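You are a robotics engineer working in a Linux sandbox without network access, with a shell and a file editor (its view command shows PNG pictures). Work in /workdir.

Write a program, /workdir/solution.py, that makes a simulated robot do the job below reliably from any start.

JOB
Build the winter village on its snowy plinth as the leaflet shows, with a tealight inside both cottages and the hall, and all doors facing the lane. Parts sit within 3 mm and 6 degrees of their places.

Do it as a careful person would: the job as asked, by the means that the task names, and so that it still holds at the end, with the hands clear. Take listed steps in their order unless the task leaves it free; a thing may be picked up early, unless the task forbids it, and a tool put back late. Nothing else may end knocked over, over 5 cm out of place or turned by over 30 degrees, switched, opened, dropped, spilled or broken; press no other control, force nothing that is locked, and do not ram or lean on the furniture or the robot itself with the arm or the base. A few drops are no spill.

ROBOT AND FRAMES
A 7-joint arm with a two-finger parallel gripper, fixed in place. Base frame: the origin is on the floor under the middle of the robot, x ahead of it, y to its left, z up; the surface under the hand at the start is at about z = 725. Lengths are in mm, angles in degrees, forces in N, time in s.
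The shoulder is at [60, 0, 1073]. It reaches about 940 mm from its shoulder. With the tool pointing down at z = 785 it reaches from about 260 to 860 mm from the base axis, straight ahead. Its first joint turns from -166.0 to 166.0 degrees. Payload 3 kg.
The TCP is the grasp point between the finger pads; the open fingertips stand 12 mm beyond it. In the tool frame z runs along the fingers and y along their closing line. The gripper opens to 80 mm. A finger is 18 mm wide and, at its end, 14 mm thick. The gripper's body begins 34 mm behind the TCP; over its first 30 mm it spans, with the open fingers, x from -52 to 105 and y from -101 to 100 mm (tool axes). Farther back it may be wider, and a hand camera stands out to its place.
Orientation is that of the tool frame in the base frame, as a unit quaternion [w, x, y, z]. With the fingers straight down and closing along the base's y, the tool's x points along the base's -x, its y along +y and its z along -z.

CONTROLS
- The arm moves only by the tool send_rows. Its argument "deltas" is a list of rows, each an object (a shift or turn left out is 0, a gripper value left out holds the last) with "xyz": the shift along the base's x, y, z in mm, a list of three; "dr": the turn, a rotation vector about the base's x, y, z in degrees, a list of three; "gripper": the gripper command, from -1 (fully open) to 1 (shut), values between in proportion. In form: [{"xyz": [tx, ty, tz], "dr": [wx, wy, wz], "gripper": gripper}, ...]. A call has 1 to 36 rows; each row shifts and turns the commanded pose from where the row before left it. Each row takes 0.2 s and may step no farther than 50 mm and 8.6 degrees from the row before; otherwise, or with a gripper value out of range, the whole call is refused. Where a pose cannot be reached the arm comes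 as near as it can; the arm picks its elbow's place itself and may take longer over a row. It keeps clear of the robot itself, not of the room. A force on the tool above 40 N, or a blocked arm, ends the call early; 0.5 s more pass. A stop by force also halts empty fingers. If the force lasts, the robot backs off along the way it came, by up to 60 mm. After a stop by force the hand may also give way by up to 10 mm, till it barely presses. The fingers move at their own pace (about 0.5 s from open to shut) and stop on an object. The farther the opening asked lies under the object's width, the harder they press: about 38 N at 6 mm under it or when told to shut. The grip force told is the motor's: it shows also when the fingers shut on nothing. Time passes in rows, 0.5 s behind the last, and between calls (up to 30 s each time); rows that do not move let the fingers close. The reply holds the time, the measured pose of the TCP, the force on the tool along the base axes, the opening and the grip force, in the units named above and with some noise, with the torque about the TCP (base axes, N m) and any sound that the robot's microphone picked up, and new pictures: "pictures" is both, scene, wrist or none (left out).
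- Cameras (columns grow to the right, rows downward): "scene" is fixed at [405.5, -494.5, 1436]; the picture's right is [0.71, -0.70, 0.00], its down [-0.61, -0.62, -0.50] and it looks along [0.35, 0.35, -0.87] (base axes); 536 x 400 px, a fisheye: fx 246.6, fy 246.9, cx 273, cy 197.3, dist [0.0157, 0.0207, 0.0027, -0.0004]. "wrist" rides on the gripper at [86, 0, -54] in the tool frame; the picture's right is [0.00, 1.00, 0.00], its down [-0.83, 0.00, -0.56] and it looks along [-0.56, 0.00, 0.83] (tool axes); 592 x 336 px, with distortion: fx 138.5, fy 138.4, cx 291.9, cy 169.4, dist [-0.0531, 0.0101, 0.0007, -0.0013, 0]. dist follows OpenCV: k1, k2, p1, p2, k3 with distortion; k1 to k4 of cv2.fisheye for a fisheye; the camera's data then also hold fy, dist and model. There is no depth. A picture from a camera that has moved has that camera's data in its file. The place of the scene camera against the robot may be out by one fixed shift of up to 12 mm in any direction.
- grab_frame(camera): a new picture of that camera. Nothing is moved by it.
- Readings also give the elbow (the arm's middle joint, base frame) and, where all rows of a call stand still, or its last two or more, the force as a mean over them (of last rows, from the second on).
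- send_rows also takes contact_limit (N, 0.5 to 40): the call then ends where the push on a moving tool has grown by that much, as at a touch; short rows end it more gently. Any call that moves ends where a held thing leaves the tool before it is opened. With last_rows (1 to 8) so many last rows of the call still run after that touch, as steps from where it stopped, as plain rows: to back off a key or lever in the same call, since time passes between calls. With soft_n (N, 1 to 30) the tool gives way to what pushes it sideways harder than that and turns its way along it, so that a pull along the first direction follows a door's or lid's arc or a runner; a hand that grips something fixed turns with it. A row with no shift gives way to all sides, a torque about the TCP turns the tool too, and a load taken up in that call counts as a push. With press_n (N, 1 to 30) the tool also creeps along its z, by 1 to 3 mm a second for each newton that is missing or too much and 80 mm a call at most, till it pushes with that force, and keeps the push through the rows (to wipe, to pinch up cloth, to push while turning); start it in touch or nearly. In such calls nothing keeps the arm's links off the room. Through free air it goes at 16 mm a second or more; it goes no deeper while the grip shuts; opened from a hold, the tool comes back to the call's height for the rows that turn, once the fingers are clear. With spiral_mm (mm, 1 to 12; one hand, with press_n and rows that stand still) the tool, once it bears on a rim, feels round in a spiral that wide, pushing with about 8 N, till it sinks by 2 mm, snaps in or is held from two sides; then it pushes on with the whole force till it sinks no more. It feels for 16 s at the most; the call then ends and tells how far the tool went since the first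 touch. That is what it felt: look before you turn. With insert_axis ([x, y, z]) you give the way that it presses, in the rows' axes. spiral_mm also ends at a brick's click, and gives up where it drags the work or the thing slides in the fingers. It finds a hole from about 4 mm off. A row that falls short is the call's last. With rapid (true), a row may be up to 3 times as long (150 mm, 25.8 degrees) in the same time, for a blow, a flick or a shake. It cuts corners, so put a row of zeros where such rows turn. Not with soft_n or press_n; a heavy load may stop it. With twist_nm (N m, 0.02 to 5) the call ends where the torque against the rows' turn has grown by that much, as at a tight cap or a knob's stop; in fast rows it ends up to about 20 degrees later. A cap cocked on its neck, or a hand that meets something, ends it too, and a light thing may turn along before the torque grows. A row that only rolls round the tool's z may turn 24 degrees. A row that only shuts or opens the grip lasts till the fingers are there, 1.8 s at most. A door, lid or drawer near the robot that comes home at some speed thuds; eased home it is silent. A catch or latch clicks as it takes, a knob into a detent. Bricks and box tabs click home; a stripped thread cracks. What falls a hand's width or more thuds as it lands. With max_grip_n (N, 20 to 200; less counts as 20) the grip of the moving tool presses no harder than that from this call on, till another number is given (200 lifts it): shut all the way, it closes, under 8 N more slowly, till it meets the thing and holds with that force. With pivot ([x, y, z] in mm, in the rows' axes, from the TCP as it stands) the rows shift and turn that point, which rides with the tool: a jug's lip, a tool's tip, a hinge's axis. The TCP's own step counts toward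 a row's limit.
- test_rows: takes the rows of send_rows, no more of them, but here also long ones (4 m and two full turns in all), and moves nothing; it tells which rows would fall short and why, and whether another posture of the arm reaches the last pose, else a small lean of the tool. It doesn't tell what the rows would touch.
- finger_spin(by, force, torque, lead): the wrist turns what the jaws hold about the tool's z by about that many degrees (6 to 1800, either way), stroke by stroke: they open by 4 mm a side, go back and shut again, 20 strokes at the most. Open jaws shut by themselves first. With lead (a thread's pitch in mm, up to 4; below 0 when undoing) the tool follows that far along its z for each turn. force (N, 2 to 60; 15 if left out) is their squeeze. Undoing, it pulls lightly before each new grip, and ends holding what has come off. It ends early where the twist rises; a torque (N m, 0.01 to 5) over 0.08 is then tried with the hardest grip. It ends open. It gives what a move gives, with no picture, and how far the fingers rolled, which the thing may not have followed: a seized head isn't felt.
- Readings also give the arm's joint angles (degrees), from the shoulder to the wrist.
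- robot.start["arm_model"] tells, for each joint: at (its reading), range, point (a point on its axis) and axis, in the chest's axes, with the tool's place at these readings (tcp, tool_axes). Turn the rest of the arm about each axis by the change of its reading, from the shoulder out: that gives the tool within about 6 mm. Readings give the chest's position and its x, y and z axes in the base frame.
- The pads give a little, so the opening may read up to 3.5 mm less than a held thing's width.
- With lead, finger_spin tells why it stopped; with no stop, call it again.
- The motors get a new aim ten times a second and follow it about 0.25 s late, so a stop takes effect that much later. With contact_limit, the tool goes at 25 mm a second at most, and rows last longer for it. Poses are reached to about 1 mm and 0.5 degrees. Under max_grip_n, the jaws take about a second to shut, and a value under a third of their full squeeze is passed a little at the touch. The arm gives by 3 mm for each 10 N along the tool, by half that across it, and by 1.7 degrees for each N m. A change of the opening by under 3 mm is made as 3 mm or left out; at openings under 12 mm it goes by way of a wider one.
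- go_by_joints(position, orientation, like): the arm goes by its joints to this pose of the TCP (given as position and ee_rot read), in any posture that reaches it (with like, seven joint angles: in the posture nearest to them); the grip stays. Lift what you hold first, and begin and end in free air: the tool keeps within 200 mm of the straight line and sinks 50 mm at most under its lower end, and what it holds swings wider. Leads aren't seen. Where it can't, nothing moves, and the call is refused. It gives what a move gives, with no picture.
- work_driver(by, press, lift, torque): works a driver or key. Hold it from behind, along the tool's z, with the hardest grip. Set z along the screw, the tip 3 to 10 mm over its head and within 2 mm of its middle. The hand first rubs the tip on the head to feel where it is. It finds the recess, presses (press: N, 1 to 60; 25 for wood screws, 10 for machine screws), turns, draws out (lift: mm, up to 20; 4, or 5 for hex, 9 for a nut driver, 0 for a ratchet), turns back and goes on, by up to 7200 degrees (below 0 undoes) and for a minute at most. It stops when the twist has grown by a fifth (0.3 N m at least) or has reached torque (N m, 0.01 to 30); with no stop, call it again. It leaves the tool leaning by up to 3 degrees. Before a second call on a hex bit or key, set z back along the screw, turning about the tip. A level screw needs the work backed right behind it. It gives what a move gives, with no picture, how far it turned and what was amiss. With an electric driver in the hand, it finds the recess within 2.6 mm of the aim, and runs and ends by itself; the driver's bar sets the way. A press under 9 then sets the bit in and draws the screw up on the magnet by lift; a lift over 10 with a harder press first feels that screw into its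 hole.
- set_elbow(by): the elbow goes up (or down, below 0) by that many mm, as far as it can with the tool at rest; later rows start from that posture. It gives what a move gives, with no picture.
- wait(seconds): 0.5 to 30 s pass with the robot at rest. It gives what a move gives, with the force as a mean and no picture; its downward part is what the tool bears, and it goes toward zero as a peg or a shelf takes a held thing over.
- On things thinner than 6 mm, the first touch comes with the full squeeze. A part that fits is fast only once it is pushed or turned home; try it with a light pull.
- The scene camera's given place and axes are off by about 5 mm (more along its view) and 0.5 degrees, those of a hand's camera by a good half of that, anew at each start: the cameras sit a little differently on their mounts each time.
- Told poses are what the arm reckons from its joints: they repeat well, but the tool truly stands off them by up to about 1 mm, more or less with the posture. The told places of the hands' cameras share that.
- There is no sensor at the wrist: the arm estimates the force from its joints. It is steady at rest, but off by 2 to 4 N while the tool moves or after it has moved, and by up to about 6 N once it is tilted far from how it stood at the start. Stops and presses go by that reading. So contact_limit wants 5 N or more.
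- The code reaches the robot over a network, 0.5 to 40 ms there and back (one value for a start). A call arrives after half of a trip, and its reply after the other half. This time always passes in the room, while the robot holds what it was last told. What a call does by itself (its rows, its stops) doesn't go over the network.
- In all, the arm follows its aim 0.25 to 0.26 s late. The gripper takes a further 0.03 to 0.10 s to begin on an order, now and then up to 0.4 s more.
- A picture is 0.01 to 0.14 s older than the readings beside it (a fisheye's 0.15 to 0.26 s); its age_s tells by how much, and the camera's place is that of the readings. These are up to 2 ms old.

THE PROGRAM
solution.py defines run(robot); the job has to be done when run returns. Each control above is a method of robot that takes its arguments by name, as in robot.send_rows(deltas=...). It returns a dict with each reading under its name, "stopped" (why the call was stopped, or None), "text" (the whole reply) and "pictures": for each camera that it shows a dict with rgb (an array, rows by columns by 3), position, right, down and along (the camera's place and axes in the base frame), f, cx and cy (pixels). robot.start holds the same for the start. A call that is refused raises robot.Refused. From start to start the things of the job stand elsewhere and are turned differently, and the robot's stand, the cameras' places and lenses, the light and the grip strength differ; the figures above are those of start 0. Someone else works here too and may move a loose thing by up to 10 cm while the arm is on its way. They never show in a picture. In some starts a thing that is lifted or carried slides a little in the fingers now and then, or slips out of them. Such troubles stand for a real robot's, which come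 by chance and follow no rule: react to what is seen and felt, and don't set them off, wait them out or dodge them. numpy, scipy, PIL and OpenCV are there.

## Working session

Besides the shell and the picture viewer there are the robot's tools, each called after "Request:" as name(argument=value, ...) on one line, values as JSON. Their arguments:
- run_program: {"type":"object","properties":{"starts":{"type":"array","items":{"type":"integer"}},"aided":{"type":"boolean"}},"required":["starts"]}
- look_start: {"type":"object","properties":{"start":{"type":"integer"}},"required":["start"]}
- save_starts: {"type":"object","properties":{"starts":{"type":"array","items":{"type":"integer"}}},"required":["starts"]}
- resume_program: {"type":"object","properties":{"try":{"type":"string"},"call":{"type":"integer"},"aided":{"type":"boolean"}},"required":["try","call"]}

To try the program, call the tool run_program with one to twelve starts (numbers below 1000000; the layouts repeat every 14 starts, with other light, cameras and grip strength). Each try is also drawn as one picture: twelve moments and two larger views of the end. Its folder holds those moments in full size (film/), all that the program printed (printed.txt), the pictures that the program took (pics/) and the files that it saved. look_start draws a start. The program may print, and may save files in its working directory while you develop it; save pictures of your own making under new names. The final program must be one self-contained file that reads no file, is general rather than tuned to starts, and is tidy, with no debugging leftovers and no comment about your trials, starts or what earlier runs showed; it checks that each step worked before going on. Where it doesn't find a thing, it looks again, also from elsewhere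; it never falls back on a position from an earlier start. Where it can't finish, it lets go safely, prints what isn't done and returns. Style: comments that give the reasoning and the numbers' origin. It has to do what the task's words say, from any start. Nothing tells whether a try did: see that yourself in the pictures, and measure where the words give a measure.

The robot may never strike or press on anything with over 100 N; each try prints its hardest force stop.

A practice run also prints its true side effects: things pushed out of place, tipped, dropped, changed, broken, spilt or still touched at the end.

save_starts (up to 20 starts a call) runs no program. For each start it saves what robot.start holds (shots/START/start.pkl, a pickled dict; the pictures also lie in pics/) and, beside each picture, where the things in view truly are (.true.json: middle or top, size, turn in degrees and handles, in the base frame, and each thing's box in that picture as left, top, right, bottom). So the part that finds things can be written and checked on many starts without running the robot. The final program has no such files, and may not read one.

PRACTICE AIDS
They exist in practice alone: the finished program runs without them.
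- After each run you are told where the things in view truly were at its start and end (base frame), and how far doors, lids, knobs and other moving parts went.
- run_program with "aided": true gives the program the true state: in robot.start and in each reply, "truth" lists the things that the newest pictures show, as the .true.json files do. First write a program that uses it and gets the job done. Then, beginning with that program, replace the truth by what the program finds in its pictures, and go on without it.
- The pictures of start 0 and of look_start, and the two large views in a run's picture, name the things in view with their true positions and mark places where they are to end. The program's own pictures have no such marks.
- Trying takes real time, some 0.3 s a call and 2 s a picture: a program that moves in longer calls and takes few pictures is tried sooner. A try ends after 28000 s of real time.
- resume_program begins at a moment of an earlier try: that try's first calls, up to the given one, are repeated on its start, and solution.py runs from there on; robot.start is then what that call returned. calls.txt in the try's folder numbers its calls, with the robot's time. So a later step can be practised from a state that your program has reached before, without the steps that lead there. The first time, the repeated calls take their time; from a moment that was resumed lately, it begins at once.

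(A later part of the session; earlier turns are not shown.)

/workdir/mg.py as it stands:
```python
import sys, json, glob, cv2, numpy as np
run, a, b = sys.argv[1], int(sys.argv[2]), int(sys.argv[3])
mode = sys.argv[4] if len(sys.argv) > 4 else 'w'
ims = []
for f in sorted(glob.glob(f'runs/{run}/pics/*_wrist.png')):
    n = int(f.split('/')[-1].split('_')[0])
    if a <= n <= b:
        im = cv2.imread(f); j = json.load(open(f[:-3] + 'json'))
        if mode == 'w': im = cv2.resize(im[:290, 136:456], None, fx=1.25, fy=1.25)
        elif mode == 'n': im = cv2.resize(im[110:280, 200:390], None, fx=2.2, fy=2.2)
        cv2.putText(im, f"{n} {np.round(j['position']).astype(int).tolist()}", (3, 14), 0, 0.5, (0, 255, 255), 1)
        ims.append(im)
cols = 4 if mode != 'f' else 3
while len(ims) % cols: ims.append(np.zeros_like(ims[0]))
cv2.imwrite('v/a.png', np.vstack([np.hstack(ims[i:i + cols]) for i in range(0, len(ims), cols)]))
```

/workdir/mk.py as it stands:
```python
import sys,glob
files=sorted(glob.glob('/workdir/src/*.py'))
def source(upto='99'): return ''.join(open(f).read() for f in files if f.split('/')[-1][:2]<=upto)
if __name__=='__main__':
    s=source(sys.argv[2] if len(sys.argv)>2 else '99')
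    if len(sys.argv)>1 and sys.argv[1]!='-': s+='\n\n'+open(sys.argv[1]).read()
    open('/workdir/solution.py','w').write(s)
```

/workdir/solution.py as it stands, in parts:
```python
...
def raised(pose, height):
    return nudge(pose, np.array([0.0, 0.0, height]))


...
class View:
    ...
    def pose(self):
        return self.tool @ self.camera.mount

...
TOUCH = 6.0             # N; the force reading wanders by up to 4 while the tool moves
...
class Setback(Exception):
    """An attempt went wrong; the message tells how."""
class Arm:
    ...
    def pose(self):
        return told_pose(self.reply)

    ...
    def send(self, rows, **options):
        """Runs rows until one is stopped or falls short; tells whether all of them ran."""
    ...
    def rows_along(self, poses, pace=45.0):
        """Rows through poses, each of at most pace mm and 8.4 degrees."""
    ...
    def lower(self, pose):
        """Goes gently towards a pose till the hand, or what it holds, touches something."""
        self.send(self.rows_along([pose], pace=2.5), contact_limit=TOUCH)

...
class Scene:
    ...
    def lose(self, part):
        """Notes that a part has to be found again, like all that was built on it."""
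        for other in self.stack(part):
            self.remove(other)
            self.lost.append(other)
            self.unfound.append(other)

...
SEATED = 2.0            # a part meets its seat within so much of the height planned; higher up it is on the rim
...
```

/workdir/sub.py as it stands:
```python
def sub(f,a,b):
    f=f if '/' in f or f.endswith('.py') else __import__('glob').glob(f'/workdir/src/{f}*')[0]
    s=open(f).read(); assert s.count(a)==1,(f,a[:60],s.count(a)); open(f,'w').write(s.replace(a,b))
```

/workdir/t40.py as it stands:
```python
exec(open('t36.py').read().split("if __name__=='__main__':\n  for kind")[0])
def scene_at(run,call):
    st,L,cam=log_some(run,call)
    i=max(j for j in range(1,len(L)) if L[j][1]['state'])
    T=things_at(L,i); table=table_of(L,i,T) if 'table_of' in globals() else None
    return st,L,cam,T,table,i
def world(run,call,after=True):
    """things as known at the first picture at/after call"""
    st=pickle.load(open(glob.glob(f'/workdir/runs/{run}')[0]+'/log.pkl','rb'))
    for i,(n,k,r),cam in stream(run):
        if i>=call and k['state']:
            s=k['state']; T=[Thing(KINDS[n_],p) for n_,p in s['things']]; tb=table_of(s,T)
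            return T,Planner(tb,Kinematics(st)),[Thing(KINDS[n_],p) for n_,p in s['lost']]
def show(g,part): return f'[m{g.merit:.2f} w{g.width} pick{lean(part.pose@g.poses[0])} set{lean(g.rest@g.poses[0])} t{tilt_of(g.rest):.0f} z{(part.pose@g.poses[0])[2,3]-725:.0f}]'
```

```bash
cd /workdir; python - <<'E'
from sub import sub
sub('50','''        """Goes gently towards a pose till the hand, or what it holds, touches something."""
        self.send(self.rows_along([pose], pace=2.5), contact_limit=TOUCH)
''','''        """Goes gently towards a pose till the hand, or what it holds, touches something; tells whether it did."""
        return not self.send(self.rows_along([pose], pace=2.5), contact_limit=TOUCH)
''')
sub('80','''        arm.lower(raised(tool, -4 * SEATED))
        if arm.pose[2, 3] - tool[2, 3] > step.kind.depth + SEATED:
            raise Setback('something is in the way of its seat')
        if arm.pose[2, 3] - tool[2, 3] < -3 * SEATED and step.on:
            scene.lose(scene.built[step.on])
            raise Setback('there is nothing under it')
''','''        # A stop takes effect late, so it goes down in two short stages to keep the touch light.
        touched = any(arm.lower(raised(tool, -depth)) for depth in (2 * SEATED, 4 * SEATED))
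        if step.on and not touched and arm.pose[2, 3] - tool[2, 3] < -3 * SEATED:
            scene.lose(scene.built[step.on])
            raise Setback('there is nothing under it')
        if arm.pose[2, 3] - tool[2, 3] > step.kind.depth + SEATED:
            raise Setback('something is in the way of its seat')
''')
E
python mk.py -; python chk.py 2>&1 | tail; awk 'length>120' solution.py; grep -n "itertools.islice" solution.py | wc -l; rm -rf src_v8; cp -r src src_v8; python -c "import solution"; wc -l solution.py; diff -r src_v7 src | head -150
```

```text
Traceback (most recent call last):
  File "/workdir/chk.py", line 1, in <module>
    import sys; WHICH=sys.argv[1]
                      ~~~~~~~~^^^
IndexError: list index out of range
2
2536 solution.py
diff -r src_v7/20_parts.py src/20_parts.py
53,54c53
<     front tells the wall with the door, which looks along -y, and sag how much farther than other
<     parts it can slide without falling.
---
>     front tells the wall with the door, which looks along -y.
57c56
<     def __init__(self, name, solids, rims=(), period=0, faces=(), depth=7.0, tips=(9, 90), front=None, sag=0, **looks):
---
>     def __init__(self, name, solids, rims=(), period=0, faces=(), depth=7.0, tips=(9, 90), front=None, **looks):
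59c58
<         self.depth, self.tips, self.sag = depth, tips, sag
---
>         self.depth, self.tips = depth, tips
89c88
<     """Two slopes on a spigot that fits the walls; it is taken by its chimney, whose cap may catch a slip."""
---
>     """Two slopes on a spigot that fits the walls; it is taken by its chimney."""
95c94
<                 period=180, faces=[Faces(ANY_SIDE, 16, 8, ridge - 8, top)], sag=12)
---
>                 period=180, faces=[Faces(ANY_SIDE, 16, 8, ridge - 8, top)])
diff -r src_v7/50_arm.py src/50_arm.py
127,128c127,128
<         """Goes gently towards a pose till the hand, or what it holds, touches something."""
<         self.send(self.rows_along([pose], pace=2.5), contact_limit=TOUCH)
---
>         """Goes gently towards a pose till the hand, or what it holds, touches something; tells whether it did."""
>         return not self.send(self.rows_along([pose], pace=2.5), contact_limit=TOUCH)
diff -r src_v7/60_plan.py src/60_plan.py
395c395
<     def route(self, start, goal, gap, things, floor, load=None):
---
>     def route(self, start, goal, gap, things, floor, load=None, sag=0):
397c397
<         return Router(self, start, goal, gap, things, floor, load).best_route()
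---
>         return Router(self, start, goal, gap, things, floor, load, sag).best_route()
405c405,406
<     the table's edges as can be, so that neither it nor anything else comes to harm if it slips.
---
>     the table's edges as can be, so that neither it nor anything else comes to harm if it slips. Over
>     things it goes higher by sag: sliding onto the mat does no harm, but sliding into a tower does.
408c409
<     def __init__(self, planner, start, goal, gap, things, floor, load):
---
>     def __init__(self, planner, start, goal, gap, things, floor, load, sag):
410c411
<         self.relief = Relief(planner.table, things, floor)
---
>         self.relief, self.floor = Relief(planner.table, things, floor), floor
414,415c415,417
<         self.cloud = np.vstack([HAND_BODY.cloud(16), fingers(round(gap)).cloud(7)]
<                                + ([carry(load.pose, load.shape.cloud(7))] if load else []))
---
>         hand = np.vstack([HAND_BODY.cloud(16), fingers(round(gap)).cloud(7)])
>         self.cloud = np.vstack([hand, carry(load.pose, load.shape.cloud(7))]) if load else hand
>         self.sags = sag * (np.arange(len(self.cloud)) >= len(hand))
450c452,454
<         needs = np.pad((self.relief.under(points) - points[..., 2]).max(axis=1) + HEADROOM, 1, 'edge')
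---
>         under = self.relief.under(points)
>         under += self.sags * (under > self.floor + 1)
>         needs = np.pad((under - points[..., 2]).max(axis=1) + HEADROOM, 1, 'edge')
diff -r src_v7/65_hold.py src/65_hold.py
12c12,16
<         # White on snow, a tealight shows fewer.
---
>         # It may slide as far as the pads reach down its sides and still hang in them. sag is by how much it
>         # has to go higher over things than the headroom, to clear them by 4 mm even then.
>         pinched = part.corners[np.abs(carry(invert(view.tool), part.corners)[:, 1]) > width / 2 - 1.5]
>         self.sag = np.clip(pinched[:, 2].max() - hand_at(view.tool, width)[0].bottom + 4 - HEADROOM, 0, 20)
>         # White on snow, a tealight shows fewer edges than other parts.
30,33d33
<     def load(self, tool):
<         """What has to be kept clear on the way, in the tool's frame; tool tells which way is down."""
<         return Thing(self.shape, invert(tool) @ raised(tool @ self.pose, -self.part.kind.sag))
< 
39a40
>         self.sag = 0
diff -r src_v7/70_scene.py src/70_scene.py
20c20
<         self.unfound = []       # those, and the ones sought in vain: they may still be about where they were
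---
>         self.unfound = []       # where those, and the ones sought in vain, may be
106c106
<         load = self.hold and self.hold.load(goal)
---
>         load, sag = (Thing(self.hold.shape, self.hold.pose), self.hold.sag) if self.hold else (None, 0)
108c108
<         route = self.planner.route(self.arm.aim, goal, self.arm.gap, self.things + self.unfound, floor, load)
---
>         route = self.planner.route(self.arm.aim, goal, self.arm.gap, self.things + self.unfound, floor, load, sag)
265a266,267
>             # The hand has to keep off a mere guess too, which may have the part on top of a house.
>             self.unfound.append(hint)
diff -r src_v7/80_job.py src/80_job.py
7c7
< SEATED = 2.0            # a part that stops higher than this over its seat stands on the rim
---
> SEATED = 2.0            # a part meets its seat within so much of the height planned; higher up it is on the rim
77c77,78
<         if not self.scene.travel(raised(pose @ invert(self.scene.hold.pose), height + self.scene.hold.part.kind.sag)):
---
>         hold = self.scene.hold
>         if not self.scene.travel(raised(pose @ invert(hold.pose), height + hold.sag)):
80c81
<         self.scene.hold.follow(view)
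---
>         hold.follow(view)
140c141,145
<         arm.lower(raised(tool, -4))
---
>         # A stop takes effect late, so it goes down in two short stages to keep the touch light.
>         touched = any(arm.lower(raised(tool, -depth)) for depth in (2 * SEATED, 4 * SEATED))
>         if step.on and not touched and arm.pose[2, 3] - tool[2, 3] < -3 * SEATED:
>             scene.lose(scene.built[step.on])
>             raise Setback('there is nothing under it')
244,246c249,253
<             for pose in itertools.islice(scene.planner.rests(part.kind, grip, arm.aim, scene.things), 3):
<                 with contextlib.suppress(Setback):
<                     if arm.grasp:
---
>             taken = scene.things + scene.unfound
>             for _ in range(3):
>                 pose = next(scene.planner.rests(part.kind, grip, arm.aim, taken), None) if arm.grasp else None
>                 if pose is not None:
>                     with contextlib.suppress(Setback):
247a255,256
>                     # Where that fails, a lost part may lie.
>                     taken.append(Thing(part.kind, pose))
```

Request:
run_program(starts=[107,108,109,110,111,112,128])

```text
start 107: the program ran to its end; ended at 867 s after 536 calls; force stops 0; side effects: none; picture: runs/046_start107/film.png
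truly, at the start (base frame, mm): snowy plinth middle [451.0, -15.0, 736.0], turned -92.0 degrees; battery tealight middle [648.0, 201.0, 743.0], turned 21.0 degrees; red cottage middle [359.0, -523.0, 756.0], turned 44.0 degrees; short snowy roof middle [476.0, -386.0, 754.0], turned 32.0 degrees; battery tealight middle [631.0, 110.0, 743.0], turned -13.0 degrees; cream church hall middle [334.0, 282.0, 756.0], turned -33.0 degrees; long snowy roof middle [673.0, 320.0, 755.0], turned 104.0 degrees; battery tealight middle [708.0, -336.0, 743.0], turned 121.0 degrees; blue cottage middle [471.0, 302.0, 756.0], turned -178.0 degrees; short snowy roof middle [695.0, -481.0, 754.0], turned -168.0 degrees; cream church tower middle [328.0, 414.0, 769.0], turned -91.0 degrees; brown belfry middle [372.0, 506.0, 744.0], turned -94.0 degrees; teal spire middle [458.0, 463.0, 756.0], turned -50.0 degrees; green wooden fir middle [763.0, -264.0, 762.0], turned 92.0 degrees; green wooden fir middle [302.0, -194.0, 762.0], turned -178.0 degrees; green wooden fir middle [366.0, -437.0, 762.0], turned -161.0 degrees
truly, at the end (base frame, mm): snowy plinth middle [451.0, -15.0, 736.0], turned -92.0 degrees; red cottage middle [498.0, 149.0, 771.0], turned -92.0 degrees; short snowy roof middle [498.0, 149.0, 824.0], turned 88.0 degrees; cream church hall middle [500.0, -51.0, 771.0], turned -92.0 degrees; long snowy roof middle [500.0, -51.0, 825.0], turned 88.0 degrees; blue cottage middle [485.0, -185.0, 771.0], turned -92.0 degrees; short snowy roof middle [486.0, -185.0, 824.0], turned -92.0 degrees; cream church tower middle [503.0, 45.0, 784.0], turned -92.0 degrees; brown belfry middle [504.0, 46.0, 840.0], turned 178.0 degrees; teal spire middle [504.0, 46.0, 884.0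], turned -3.0 degrees; green wooden fir middle [382.0, -196.0, 777.0], turned 60.0 degrees; green wooden fir middle [427.0, -122.0, 777.0], turned -105.0 degrees; green wooden fir middle [396.0, 177.0, 777.0], turned -178.0 degrees; black lamp post middle [393.0, 106.0, 777.0], turned 39.0 degrees; black lamp post middle [380.0, -88.0, 777.0], turned 134.0 degrees; brown picket fence middle [390.0, 23.0, 759.0], turned 88.0 degrees

start 108: the program ran to its end; ended at 989 s after 615 calls; force stops 0; side effects: none; picture: runs/046_start108/film.png
truly, at the start (base frame, mm): snowy plinth middle [372.0, 381.0, 736.0], turned -40.0 degrees; battery tealight middle [217.0, 737.0, 743.0], turned -3.0 degrees; red cottage middle [799.0, 72.0, 756.0], turned -43.0 degrees; short snowy roof middle [646.0, 31.0, 754.0], turned 113.0 degrees; battery tealight middle [701.0, 302.0, 743.0], turned -142.0 degrees; cream church hall middle [60.0, 519.0, 756.0], turned -39.0 degrees; long snowy roof middle [149.0, 646.0, 755.0], turned -30.0 degrees; battery tealight middle [389.0, 605.0, 743.0], turned -15.0 degrees; blue cottage middle [-15.0, 607.0, 756.0], turned -79.0 degrees; short snowy roof middle [500.0, 118.0, 754.0], turned -47.0 degrees; cream church tower middle [8.0, 467.0, 769.0], turned -140.0 degrees; brown belfry middle [121.0, 792.0, 744.0], turned 28.0 degrees; teal spire middle [345.0, 813.0, 756.0], turned 129.0 degrees; green wooden fir middle [398.0, 130.0, 762.0], turned -42.0 degrees; green wooden fir middle [770.0, 233.0, 762.0], turned -95.0 degrees; green wooden fir middle [574.0, 82.0, 762.0], turned 135.0 degrees
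truly, at the end (base frame, mm): snowy plinth middle [372.0, 381.0, 736.0], turned -40.0 degrees; red cottage middle [271.0, 518.0, 771.0], turned -40.0 degrees; short snowy roof middle [527.0, 305.0, 824.0], turned 140.0 degrees; cream church hall middle [430.0, 398.0, 771.0], turned -40.0 degrees; long snowy roof middle [430.0, 398.0, 825.0], turned -40.0 degrees; blue cottage middle [526.0, 304.0, 771.0], turned -40.0 degrees; short snowy roof middle [271.0, 518.0, 824.0], turned -40.0 degrees; cream church tower middle [356.0, 459.0, 784.0], turned -40.0 degrees; brown belfry middle [356.0, 459.0, 840.0], turned -40.0 degrees; teal spire middle [356.0, 460.0, 884.0], turned 50.0 degrees; green wooden fir middle [441.0, 296.0, 777.0], turned -67.0 degrees; green wooden fir middle [187.0, 456.0, 777.0], turned -135.0 degrees; green wooden fir middle [474.0, 214.0, 777.0], turned -175.0 degrees; black lamp post middle [386.0, 280.0, 777.0], turned -127.0 degrees; black lamp post middle [241.0, 410.0, 777.0], turned -143.0 degrees; brown picket fence middle [305.0, 355.0, 759.0], turned -40.0 degrees
Setback: it is not between the fingers.
Seeking the tealight.

start 109: the program ran to its end; ended at 1112 s after 666 calls; force stops 0; side effects: none; picture: runs/046_start109/film.png
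truly, at the start (base frame, mm): snowy plinth middle [440.0, 286.0, 736.0], turned 132.0 degrees; battery tealight middle [410.0, 716.0, 743.0], turned -133.0 degrees; red cottage middle [671.0, 93.0, 756.0], turned 30.0 degrees; short snowy roof middle [733.0, -46.0, 754.0], turned -10.0 degrees; battery tealight middle [359.0, 603.0, 743.0], turned -39.0 degrees; cream church hall middle [56.0, 485.0, 756.0], turned 46.0 degrees; long snowy roof middle [194.0, 527.0, 755.0], turned -34.0 degrees; battery tealight middle [566.0, 436.0, 743.0], turned 104.0 degrees; blue cottage middle [271.0, 618.0, 756.0], turned -45.0 degrees; short snowy roof middle [617.0, -13.0, 754.0], turned -52.0 degrees; cream church tower middle [221.0, 711.0, 769.0], turned -53.0 degrees; brown belfry middle [130.0, 663.0, 744.0], turned -126.0 degrees; teal spire middle [69.0, 751.0, 756.0], turned -176.0 degrees; green wooden fir middle [641.0, -98.0, 762.0], turned -179.0 degrees; green wooden fir middle [444.0, 62.0, 762.0], turned -93.0 degrees; green wooden fir middle [684.0, 284.0, 762.0], turned 146.0 degrees
truly, at the end (base frame, mm): snowy plinth middle [440.0, 286.0, 736.0], turned 132.0 degrees; red cottage middle [520.0, 137.0, 771.0], turned 132.0 degrees; short snowy roof middle [298.0, 385.0, 824.0], turned -48.0 degrees; cream church hall middle [380.0, 278.0, 771.0], turned 131.0 degrees; long snowy roof middle [379.0, 278.0, 825.0], turned -49.0 degrees; blue cottage middle [298.0, 385.0, 771.0], turned 132.0 degrees; short snowy roof middle [520.0, 137.0, 824.0], turned -48.0 degrees; cream church tower middle [444.0, 207.0, 784.0], turned 132.0 degrees; brown belfry middle [443.0, 207.0, 840.0], turned 132.0 degrees; teal spire middle [443.0, 207.0, 884.0],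 turned 42.0 degrees; green wooden fir middle [613.0, 186.0, 777.0], turned -62.0 degrees; green wooden fir middle [362.0, 466.0, 777.0], turned -126.0 degrees; green wooden fir middle [382.0, 379.0, 777.0], turned 98.0 degrees; black lamp post middle [564.0, 240.0, 777.0], turned 154.0 degrees; black lamp post middle [441.0, 387.0, 777.0], turned 1.0 degrees; brown picket fence middle [509.0, 301.0, 759.0], turned -48.0 degrees
Setback: it is not between the fingers.
Seeking the tealight.
Setback: it slipped in the fingers.
Seeking the fence.
Setback: there is no way to carry it.
Seeking the fence.
Seeking the fence.

start 110: the program ran to its end; ended at 1064 s after 606 calls; force stops 0; side effects: none; picture: runs/046_start110/film.png
truly, at the start (base frame, mm): snowy plinth middle [467.0, 111.0, 736.0], turned -90.0 degrees; battery tealight middle [646.0, 333.0, 743.0], turned -31.0 degrees; red cottage middle [575.0, -377.0, 756.0], turned 141.0 degrees; short snowy roof middle [358.0, -189.0, 754.0], turned 179.0 degrees; battery tealight middle [519.0, -247.0, 743.0], turned -141.0 degrees; cream church hall middle [697.0, 426.0, 756.0], turned 160.0 degrees; long snowy roof middle [396.0, 436.0, 755.0], turned -103.0 degrees; battery tealight middle [605.0, 70.0, 743.0], turned 4.0 degrees; blue cottage middle [516.0, 444.0, 756.0], turned -98.0 degrees; short snowy roof middle [388.0, -425.0, 754.0], turned 21.0 degrees; cream church tower middle [383.0, 568.0, 769.0], turned -75.0 degrees; brown belfry middle [543.0, 580.0, 744.0], turned -41.0 degrees; teal spire middle [289.0, 244.0, 756.0], turned 100.0 degrees; green wooden fir middle [282.0, -103.0, 762.0], turned 178.0 degrees; green wooden fir middle [624.0, -145.0, 762.0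], turned 3.0 degrees; green wooden fir middle [367.0, -323.0, 762.0], turned -121.0 degrees
truly, at the end (base frame, mm): snowy plinth middle [467.0, 111.0, 736.0], turned -90.0 degrees; red cottage middle [508.0, 275.0, 771.0], turned -90.0 degrees; short snowy roof middle [506.0, -57.0, 824.0], turned 90.0 degrees; cream church hall middle [517.0, 76.0, 771.0], turned -91.0 degrees; long snowy roof middle [517.0, 76.0, 825.0], turned -91.0 degrees; blue cottage middle [506.0, -57.0, 771.0], turned -90.0 degrees; short snowy roof middle [508.0, 275.0, 824.0], turned -90.0 degrees; cream church tower middle [518.0, 172.0, 784.0], turned -90.0 degrees; brown belfry middle [519.0, 171.0, 840.0], turned -1.0 degrees; teal spire middle [519.0, 172.0, 884.0], turned 90.0 degrees; green wooden fir middle [404.0, -74.0, 777.0], turned 132.0 degrees; green wooden fir middle [446.0, 3.0, 777.0], turned -27.0 degrees; green wooden fir middle [407.0, 301.0, 777.0], turned -152.0 degrees; black lamp post middle [398.0, 37.0, 777.0], turned -137.0 degrees; black lamp post middle [406.0, 229.0, 777.0], turned 39.0 degrees; brown picket fence middle [405.0, 147.0, 759.0], turned 90.0 degrees
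Setback: it slipped in the fingers.
Seeking the tealight.
Setback: the hand met something.
Seeking the spire.
Setback: a pose is out of reach.

start 111: the program ran to its end; ended at 972 s after 605 calls; force stops 0; side effects: none; picture: runs/046_start111/film.png
truly, at the start (base frame, mm): snowy plinth middle [467.0, 246.0, 736.0], turned -45.0 degrees; battery tealight middle [300.0, 514.0, 743.0], turned 52.0 degrees; red cottage middle [709.0, -92.0, 756.0], turned 152.0 degrees; short snowy roof middle [655.0, 299.0, 754.0], turned -131.0 degrees; battery tealight middle [421.0, 638.0, 743.0], turned -87.0 degrees; cream church hall middle [192.0, 445.0, 756.0], turned -122.0 degrees; long snowy roof middle [252.0, 727.0, 755.0], turned -7.0 degrees; battery tealight middle [555.0, 404.0, 743.0], turned 41.0 degrees; blue cottage middle [219.0, 271.0, 756.0], turned -154.0 degrees; short snowy roof middle [864.0, 14.0, 754.0], turned 67.0 degrees; cream church tower middle [153.0, 345.0, 769.0], turned 56.0 degrees; brown belfry middle [331.0, 580.0, 744.0], turned 140.0 degrees; teal spire middle [94.0, 518.0, 756.0], turned 169.0 degrees; green wooden fir middle [721.0, 57.0, 762.0], turned 110.0 degrees; green wooden fir middle [495.0, -23.0, 762.0], turned -44.0 degrees; green wooden fir middle [773.0, -144.0, 762.0], turned -103.0 degrees
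truly, at the end (base frame, mm): snowy plinth middle [467.0, 246.0, 736.0], turned -45.0 degrees; red cottage middle [379.0, 391.0, 771.0], turned -45.0 degrees; short snowy roof middle [378.0, 392.0, 824.0], turned 135.0 degrees; cream church hall middle [527.0, 257.0, 771.0], turned -45.0 degrees; long snowy roof middle [528.0, 257.0, 825.0], turned -45.0 degrees; blue cottage middle [614.0, 156.0, 771.0], turned -45.0 degrees; short snowy roof middle [614.0, 157.0, 824.0], turned 135.0 degrees; cream church tower middle [458.0, 326.0, 784.0], turned -45.0 degrees; brown belfry middle [458.0, 326.0, 840.0], turned 45.0 degrees; teal spire middle [458.0, 326.0, 884.0], turned 45.0 degrees; green wooden fir middle [554.0, 71.0, 777.0], turned 169.0 degrees; green wooden fir middle [289.0, 337.0, 777.0], turned -73.0 degrees; green wooden fir middle [529.0, 156.0, 777.0], turned -100.0 degrees; black lamp post middle [339.0, 286.0, 777.0], turned 123.0 degrees; black lamp post middle [472.0, 144.0, 778.0], turned 85.0 degrees; brown picket fence middle [398.0, 227.0, 759.0], turned -45.0 degrees
Setback: it is not between the fingers.
Seeking the tealight.

start 112: the program ran to its end; ended at 975 s after 562 calls; force stops 0; side effects: none; picture: runs/046_start112/film.png
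truly, at the start (base frame, mm): snowy plinth middle [424.0, 363.0, 736.0], turned -46.0 degrees; battery tealight middle [512.0, 522.0, 743.0], turned 78.0 degrees; red cottage middle [731.0, 60.0, 756.0], turned -147.0 degrees; short snowy roof middle [864.0, 290.0, 754.0], turned -41.0 degrees; battery tealight middle [438.0, 546.0, 743.0], turned 130.0 degrees; cream church hall middle [171.0, 390.0, 756.0], turned 136.0 degrees; long snowy roof middle [219.0, 645.0, 755.0], turned -60.0 degrees; battery tealight middle [758.0, 297.0, 743.0], turned 134.0 degrees; blue cottage middle [327.0, 681.0, 756.0], turned 59.0 degrees; short snowy roof middle [608.0, 21.0, 754.0], turned 131.0 degrees; cream church tower middle [-12.0, 661.0, 769.0], turned -57.0 degrees; brown belfry middle [181.0, 533.0, 744.0], turned 1.0 degrees; teal spire middle [43.0, 601.0, 756.0], turned -3.0 degrees; green wooden fir middle [641.0, 175.0, 762.0], turned 132.0 degrees; green wooden fir middle [701.0, -56.0, 762.0], turned 30.0 degrees; green wooden fir middle [873.0, 72.0, 762.0], turned -102.0 degrees
truly, at the end (base frame, mm): snowy plinth middle [424.0, 363.0, 736.0], turned -46.0 degrees; red cottage middle [338.0, 510.0, 771.0], turned -46.0 degrees; short snowy roof middle [569.0, 270.0, 824.0], turned -46.0 degrees; cream church hall middle [483.0, 374.0, 771.0], turned -46.0 degrees; long snowy roof middle [483.0, 374.0, 825.0], turned -46.0 degrees; blue cottage middle [569.0, 270.0, 771.0], turned -46.0 degrees; short snowy roof middle [338.0, 510.0, 824.0], turned 134.0 degrees; cream church tower middle [416.0, 442.0, 784.0], turned -46.0 degrees; brown belfry middle [416.0, 441.0, 840.0], turned -46.0 degrees; teal spire middle [416.0, 441.0, 884.0], turned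 -46.0 degrees; green wooden fir middle [484.0, 272.0, 777.0], turned 71.0 degrees; green wooden fir middle [247.0, 457.0, 777.0], turned -1.0 degrees; green wooden fir middle [508.0, 187.0, 777.0], turned -132.0 degrees; black lamp post middle [297.0, 405.0, 777.0], turned 3.0 degrees; black lamp post middle [427.0, 261.0, 777.0], turned -68.0 degrees; brown picket fence middle [354.0, 345.0, 759.0], turned -46.0 degrees
Setback: parts have been moved.
Seeking the belfry.

start 128: the program ran to its end; ended at 920 s after 562 calls; force stops 0; side effects: none; picture: runs/046_start128/film.png
truly, at the start (base frame, mm): snowy plinth middle [392.0, -93.0, 736.0], turned 97.0 degrees; battery tealight middle [662.0, 41.0, 743.0], turned -67.0 degrees; red cottage middle [371.0, -421.0, 756.0], turned 96.0 degrees; short snowy roof middle [587.0, -627.0, 754.0], turned 124.0 degrees; battery tealight middle [618.0, -71.0, 743.0], turned 142.0 degrees; cream church hall middle [383.0, 416.0, 756.0], turned 144.0 degrees; long snowy roof middle [413.0, 281.0, 755.0], turned -26.0 degrees; battery tealight middle [661.0, -231.0, 743.0], turned 43.0 degrees; blue cottage middle [584.0, 152.0, 756.0], turned -20.0 degrees; short snowy roof middle [670.0, -442.0, 754.0], turned 91.0 degrees; cream church tower middle [576.0, 373.0, 769.0], turned -59.0 degrees; brown belfry middle [296.0, 218.0, 744.0], turned 158.0 degrees; teal spire middle [531.0, 265.0, 756.0], turned 60.0 degrees; green wooden fir middle [543.0, -393.0, 762.0], turned -76.0 degrees; green wooden fir middle [454.0, -512.0, 762.0], turned -179.0 degrees; green wooden fir middle [564.0, -169.0, 762.0], turned 60.0 degrees
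truly, at the end (base frame, mm): snowy plinth middle [392.0, -93.0, 736.0], turned 97.0 degrees; red cottage middle [373.0, -262.0, 771.0], turned 97.0 degrees; short snowy roof middle [331.0, 69.0, 824.0], turned 97.0 degrees; cream church hall middle [338.0, -66.0, 771.0], turned 97.0 degrees; long snowy roof middle [338.0, -65.0, 825.0], turned -83.0 degrees; blue cottage middle [331.0, 69.0, 771.0], turned 98.0 degrees; short snowy roof middle [374.0, -263.0, 824.0], turned 97.0 degrees; cream church tower middle [350.0, -162.0, 784.0], turned 97.0 degrees; brown belfry middle [349.0, -162.0, 840.0], turned 97.0 degrees; teal spire middle [349.0, -161.0, 884.0], turned 8.0 degrees; green wooden fir middle [398.0, 16.0, 777.0], turned -83.0 degrees; green wooden fir middle [430.0, 99.0, 777.0], turned 172.0 degrees; green wooden fir middle [478.0, -274.0, 777.0], turned 143.0 degrees; black lamp post middle [468.0, -202.0, 777.0], turned 155.0 degrees; black lamp post middle [449.0, -10.0, 777.0], turned 155.0 degrees; brown picket fence middle [458.0, -120.0, 759.0], turned 97.0 degrees
Setback: it is not between the fingers.
Seeking the long roof.
```

```bash
cd /workdir; cat lights.py; python lights.py 046 107:451,-15,-92 108:372,381,-40 109:440,286,132 110:467,111,-90 111:467,246,-45 112:424,363,-46 128:392,-93,97
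```

```text
# usage: lights.py RUN start:x,y,yaw ...   for each house: the last picture of each of the hand's visits to its seat
import sys,glob,json,cv2,numpy as np
run=sys.argv[1]; rows=[]; S=104
for a in sys.argv[2:]:
    st,p=a.split(':'); x,y,yaw=map(float,p.split(','))
    c,s=np.cos(np.radians(yaw)),np.sin(np.radians(yaw)); row=[]
    files=sorted(glob.glob(f'runs/{run}_start{st}/pics/*_wrist.json'),key=lambda f:int(f.split('/')[-1].split('_')[0]))
    for hx,hy in ((-165,40),(34,50),(168,40)):
        P=np.array([x+c*hx-s*hy,y+s*hx+c*hy,735+27.]); visits=[]; last=-9
        for i,f in enumerate(files):
            j=json.load(open(f)); r_,d_,a_=map(np.array,(j['right'],j['down'],j['along']))
            tx,tz=-0.83*d_-0.56*a_,-0.56*d_+0.83*a_; tcp=np.array(j['position'])-86*tx+54*tz
            if np.hypot(*(tcp-P)[:2])<56 and tcp[2]<960:
                if i-last>1: visits.append([])
                visits[-1].append((f,j)); last=i
        visits=[v for v in visits if len(v)>=3]; tiles=[]
        for v in visits[-3:]:
            f,j=v[-1]; R=np.array([j['right'],j['down'],j['along']]); d=P-np.array(j['position'])
            uv=cv2.projectPoints((R@d)[None],np.zeros(3),np.zeros(3),np.array([[j['f'],0,j['cx']],[0,j['fy'],j['cy']],[0,0,1]]),np.array(j['dist']))[0].ravel()
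            u,w=uv.round().astype(int); im=cv2.imread(f[:-4]+'png'); r=int(138*60/np.linalg.norm(d))
            im=cv2.copyMakeBorder(im,r,r,r,r,0); t=cv2.resize(im[max(w,0):w+2*r,max(u,0):u+2*r],(S,S),interpolation=cv2.INTER_CUBIC)
            t=(255*(t/255.)**0.7).astype(np.uint8)
            cv2.putText(t,f"{st}:{f.split('/')[-1].split('_')[0]}",(2,11),0,0.4,(0,255,0),1); tiles.append(t)
        row+=[np.zeros((S,S,3),np.uint8)]*(3-len(tiles))+tiles
    rows.append(np.hstack(row))
cv2.imwrite('v/lights.png',np.vstack(rows))
```

View /workdir/v/lights.png

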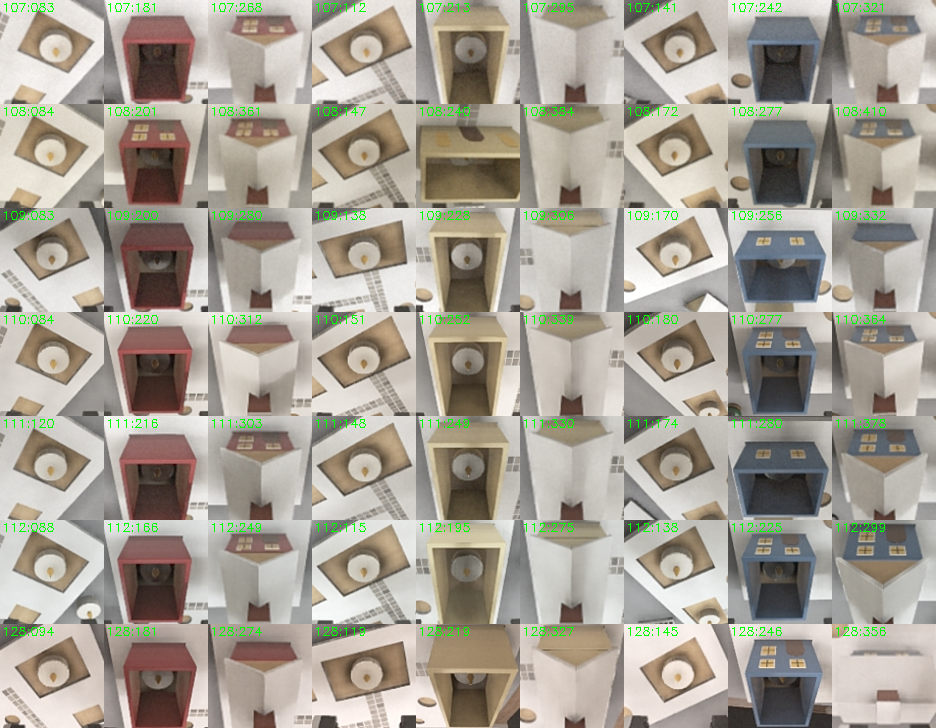

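```bash
cd /workdir; ls runs/046_start109/pics/*wrist.png | sed 's/.*\///;s/_wrist.png//' | tr '\n' ' ' | cut -c380-; python mg.py 046_start109 440 560 w; python - <<'E'
import cv2
im=cv2.imread('/workdir/v/a.png'); print(im.shape)
E
```

```text
 415 423 426 429 442 446 451 454 458 461 465 468 475 478 481 488 492 495 498 504 516 519 524 527 533 536 539 547 550 555 564 567 570 577 580 585 590 594 597 601 604 609 616 619 622 628 631 636 640 643 646 650 653 658 666 669 672 677 680 685 692 696 703 706 710 714 
(2534, 1600, 3)
```

```bash
cd /workdir; python mg.py 046_start109 478 555 w; python - <<'E'
import cv2
im=cv2.imread('/workdir/v/a.png'); cv2.imwrite('/workdir/v/a.png',cv2.resize(im,None,fx=.8,fy=.8,interpolation=cv2.INTER_AREA))
E
```

```text
(no output)
```

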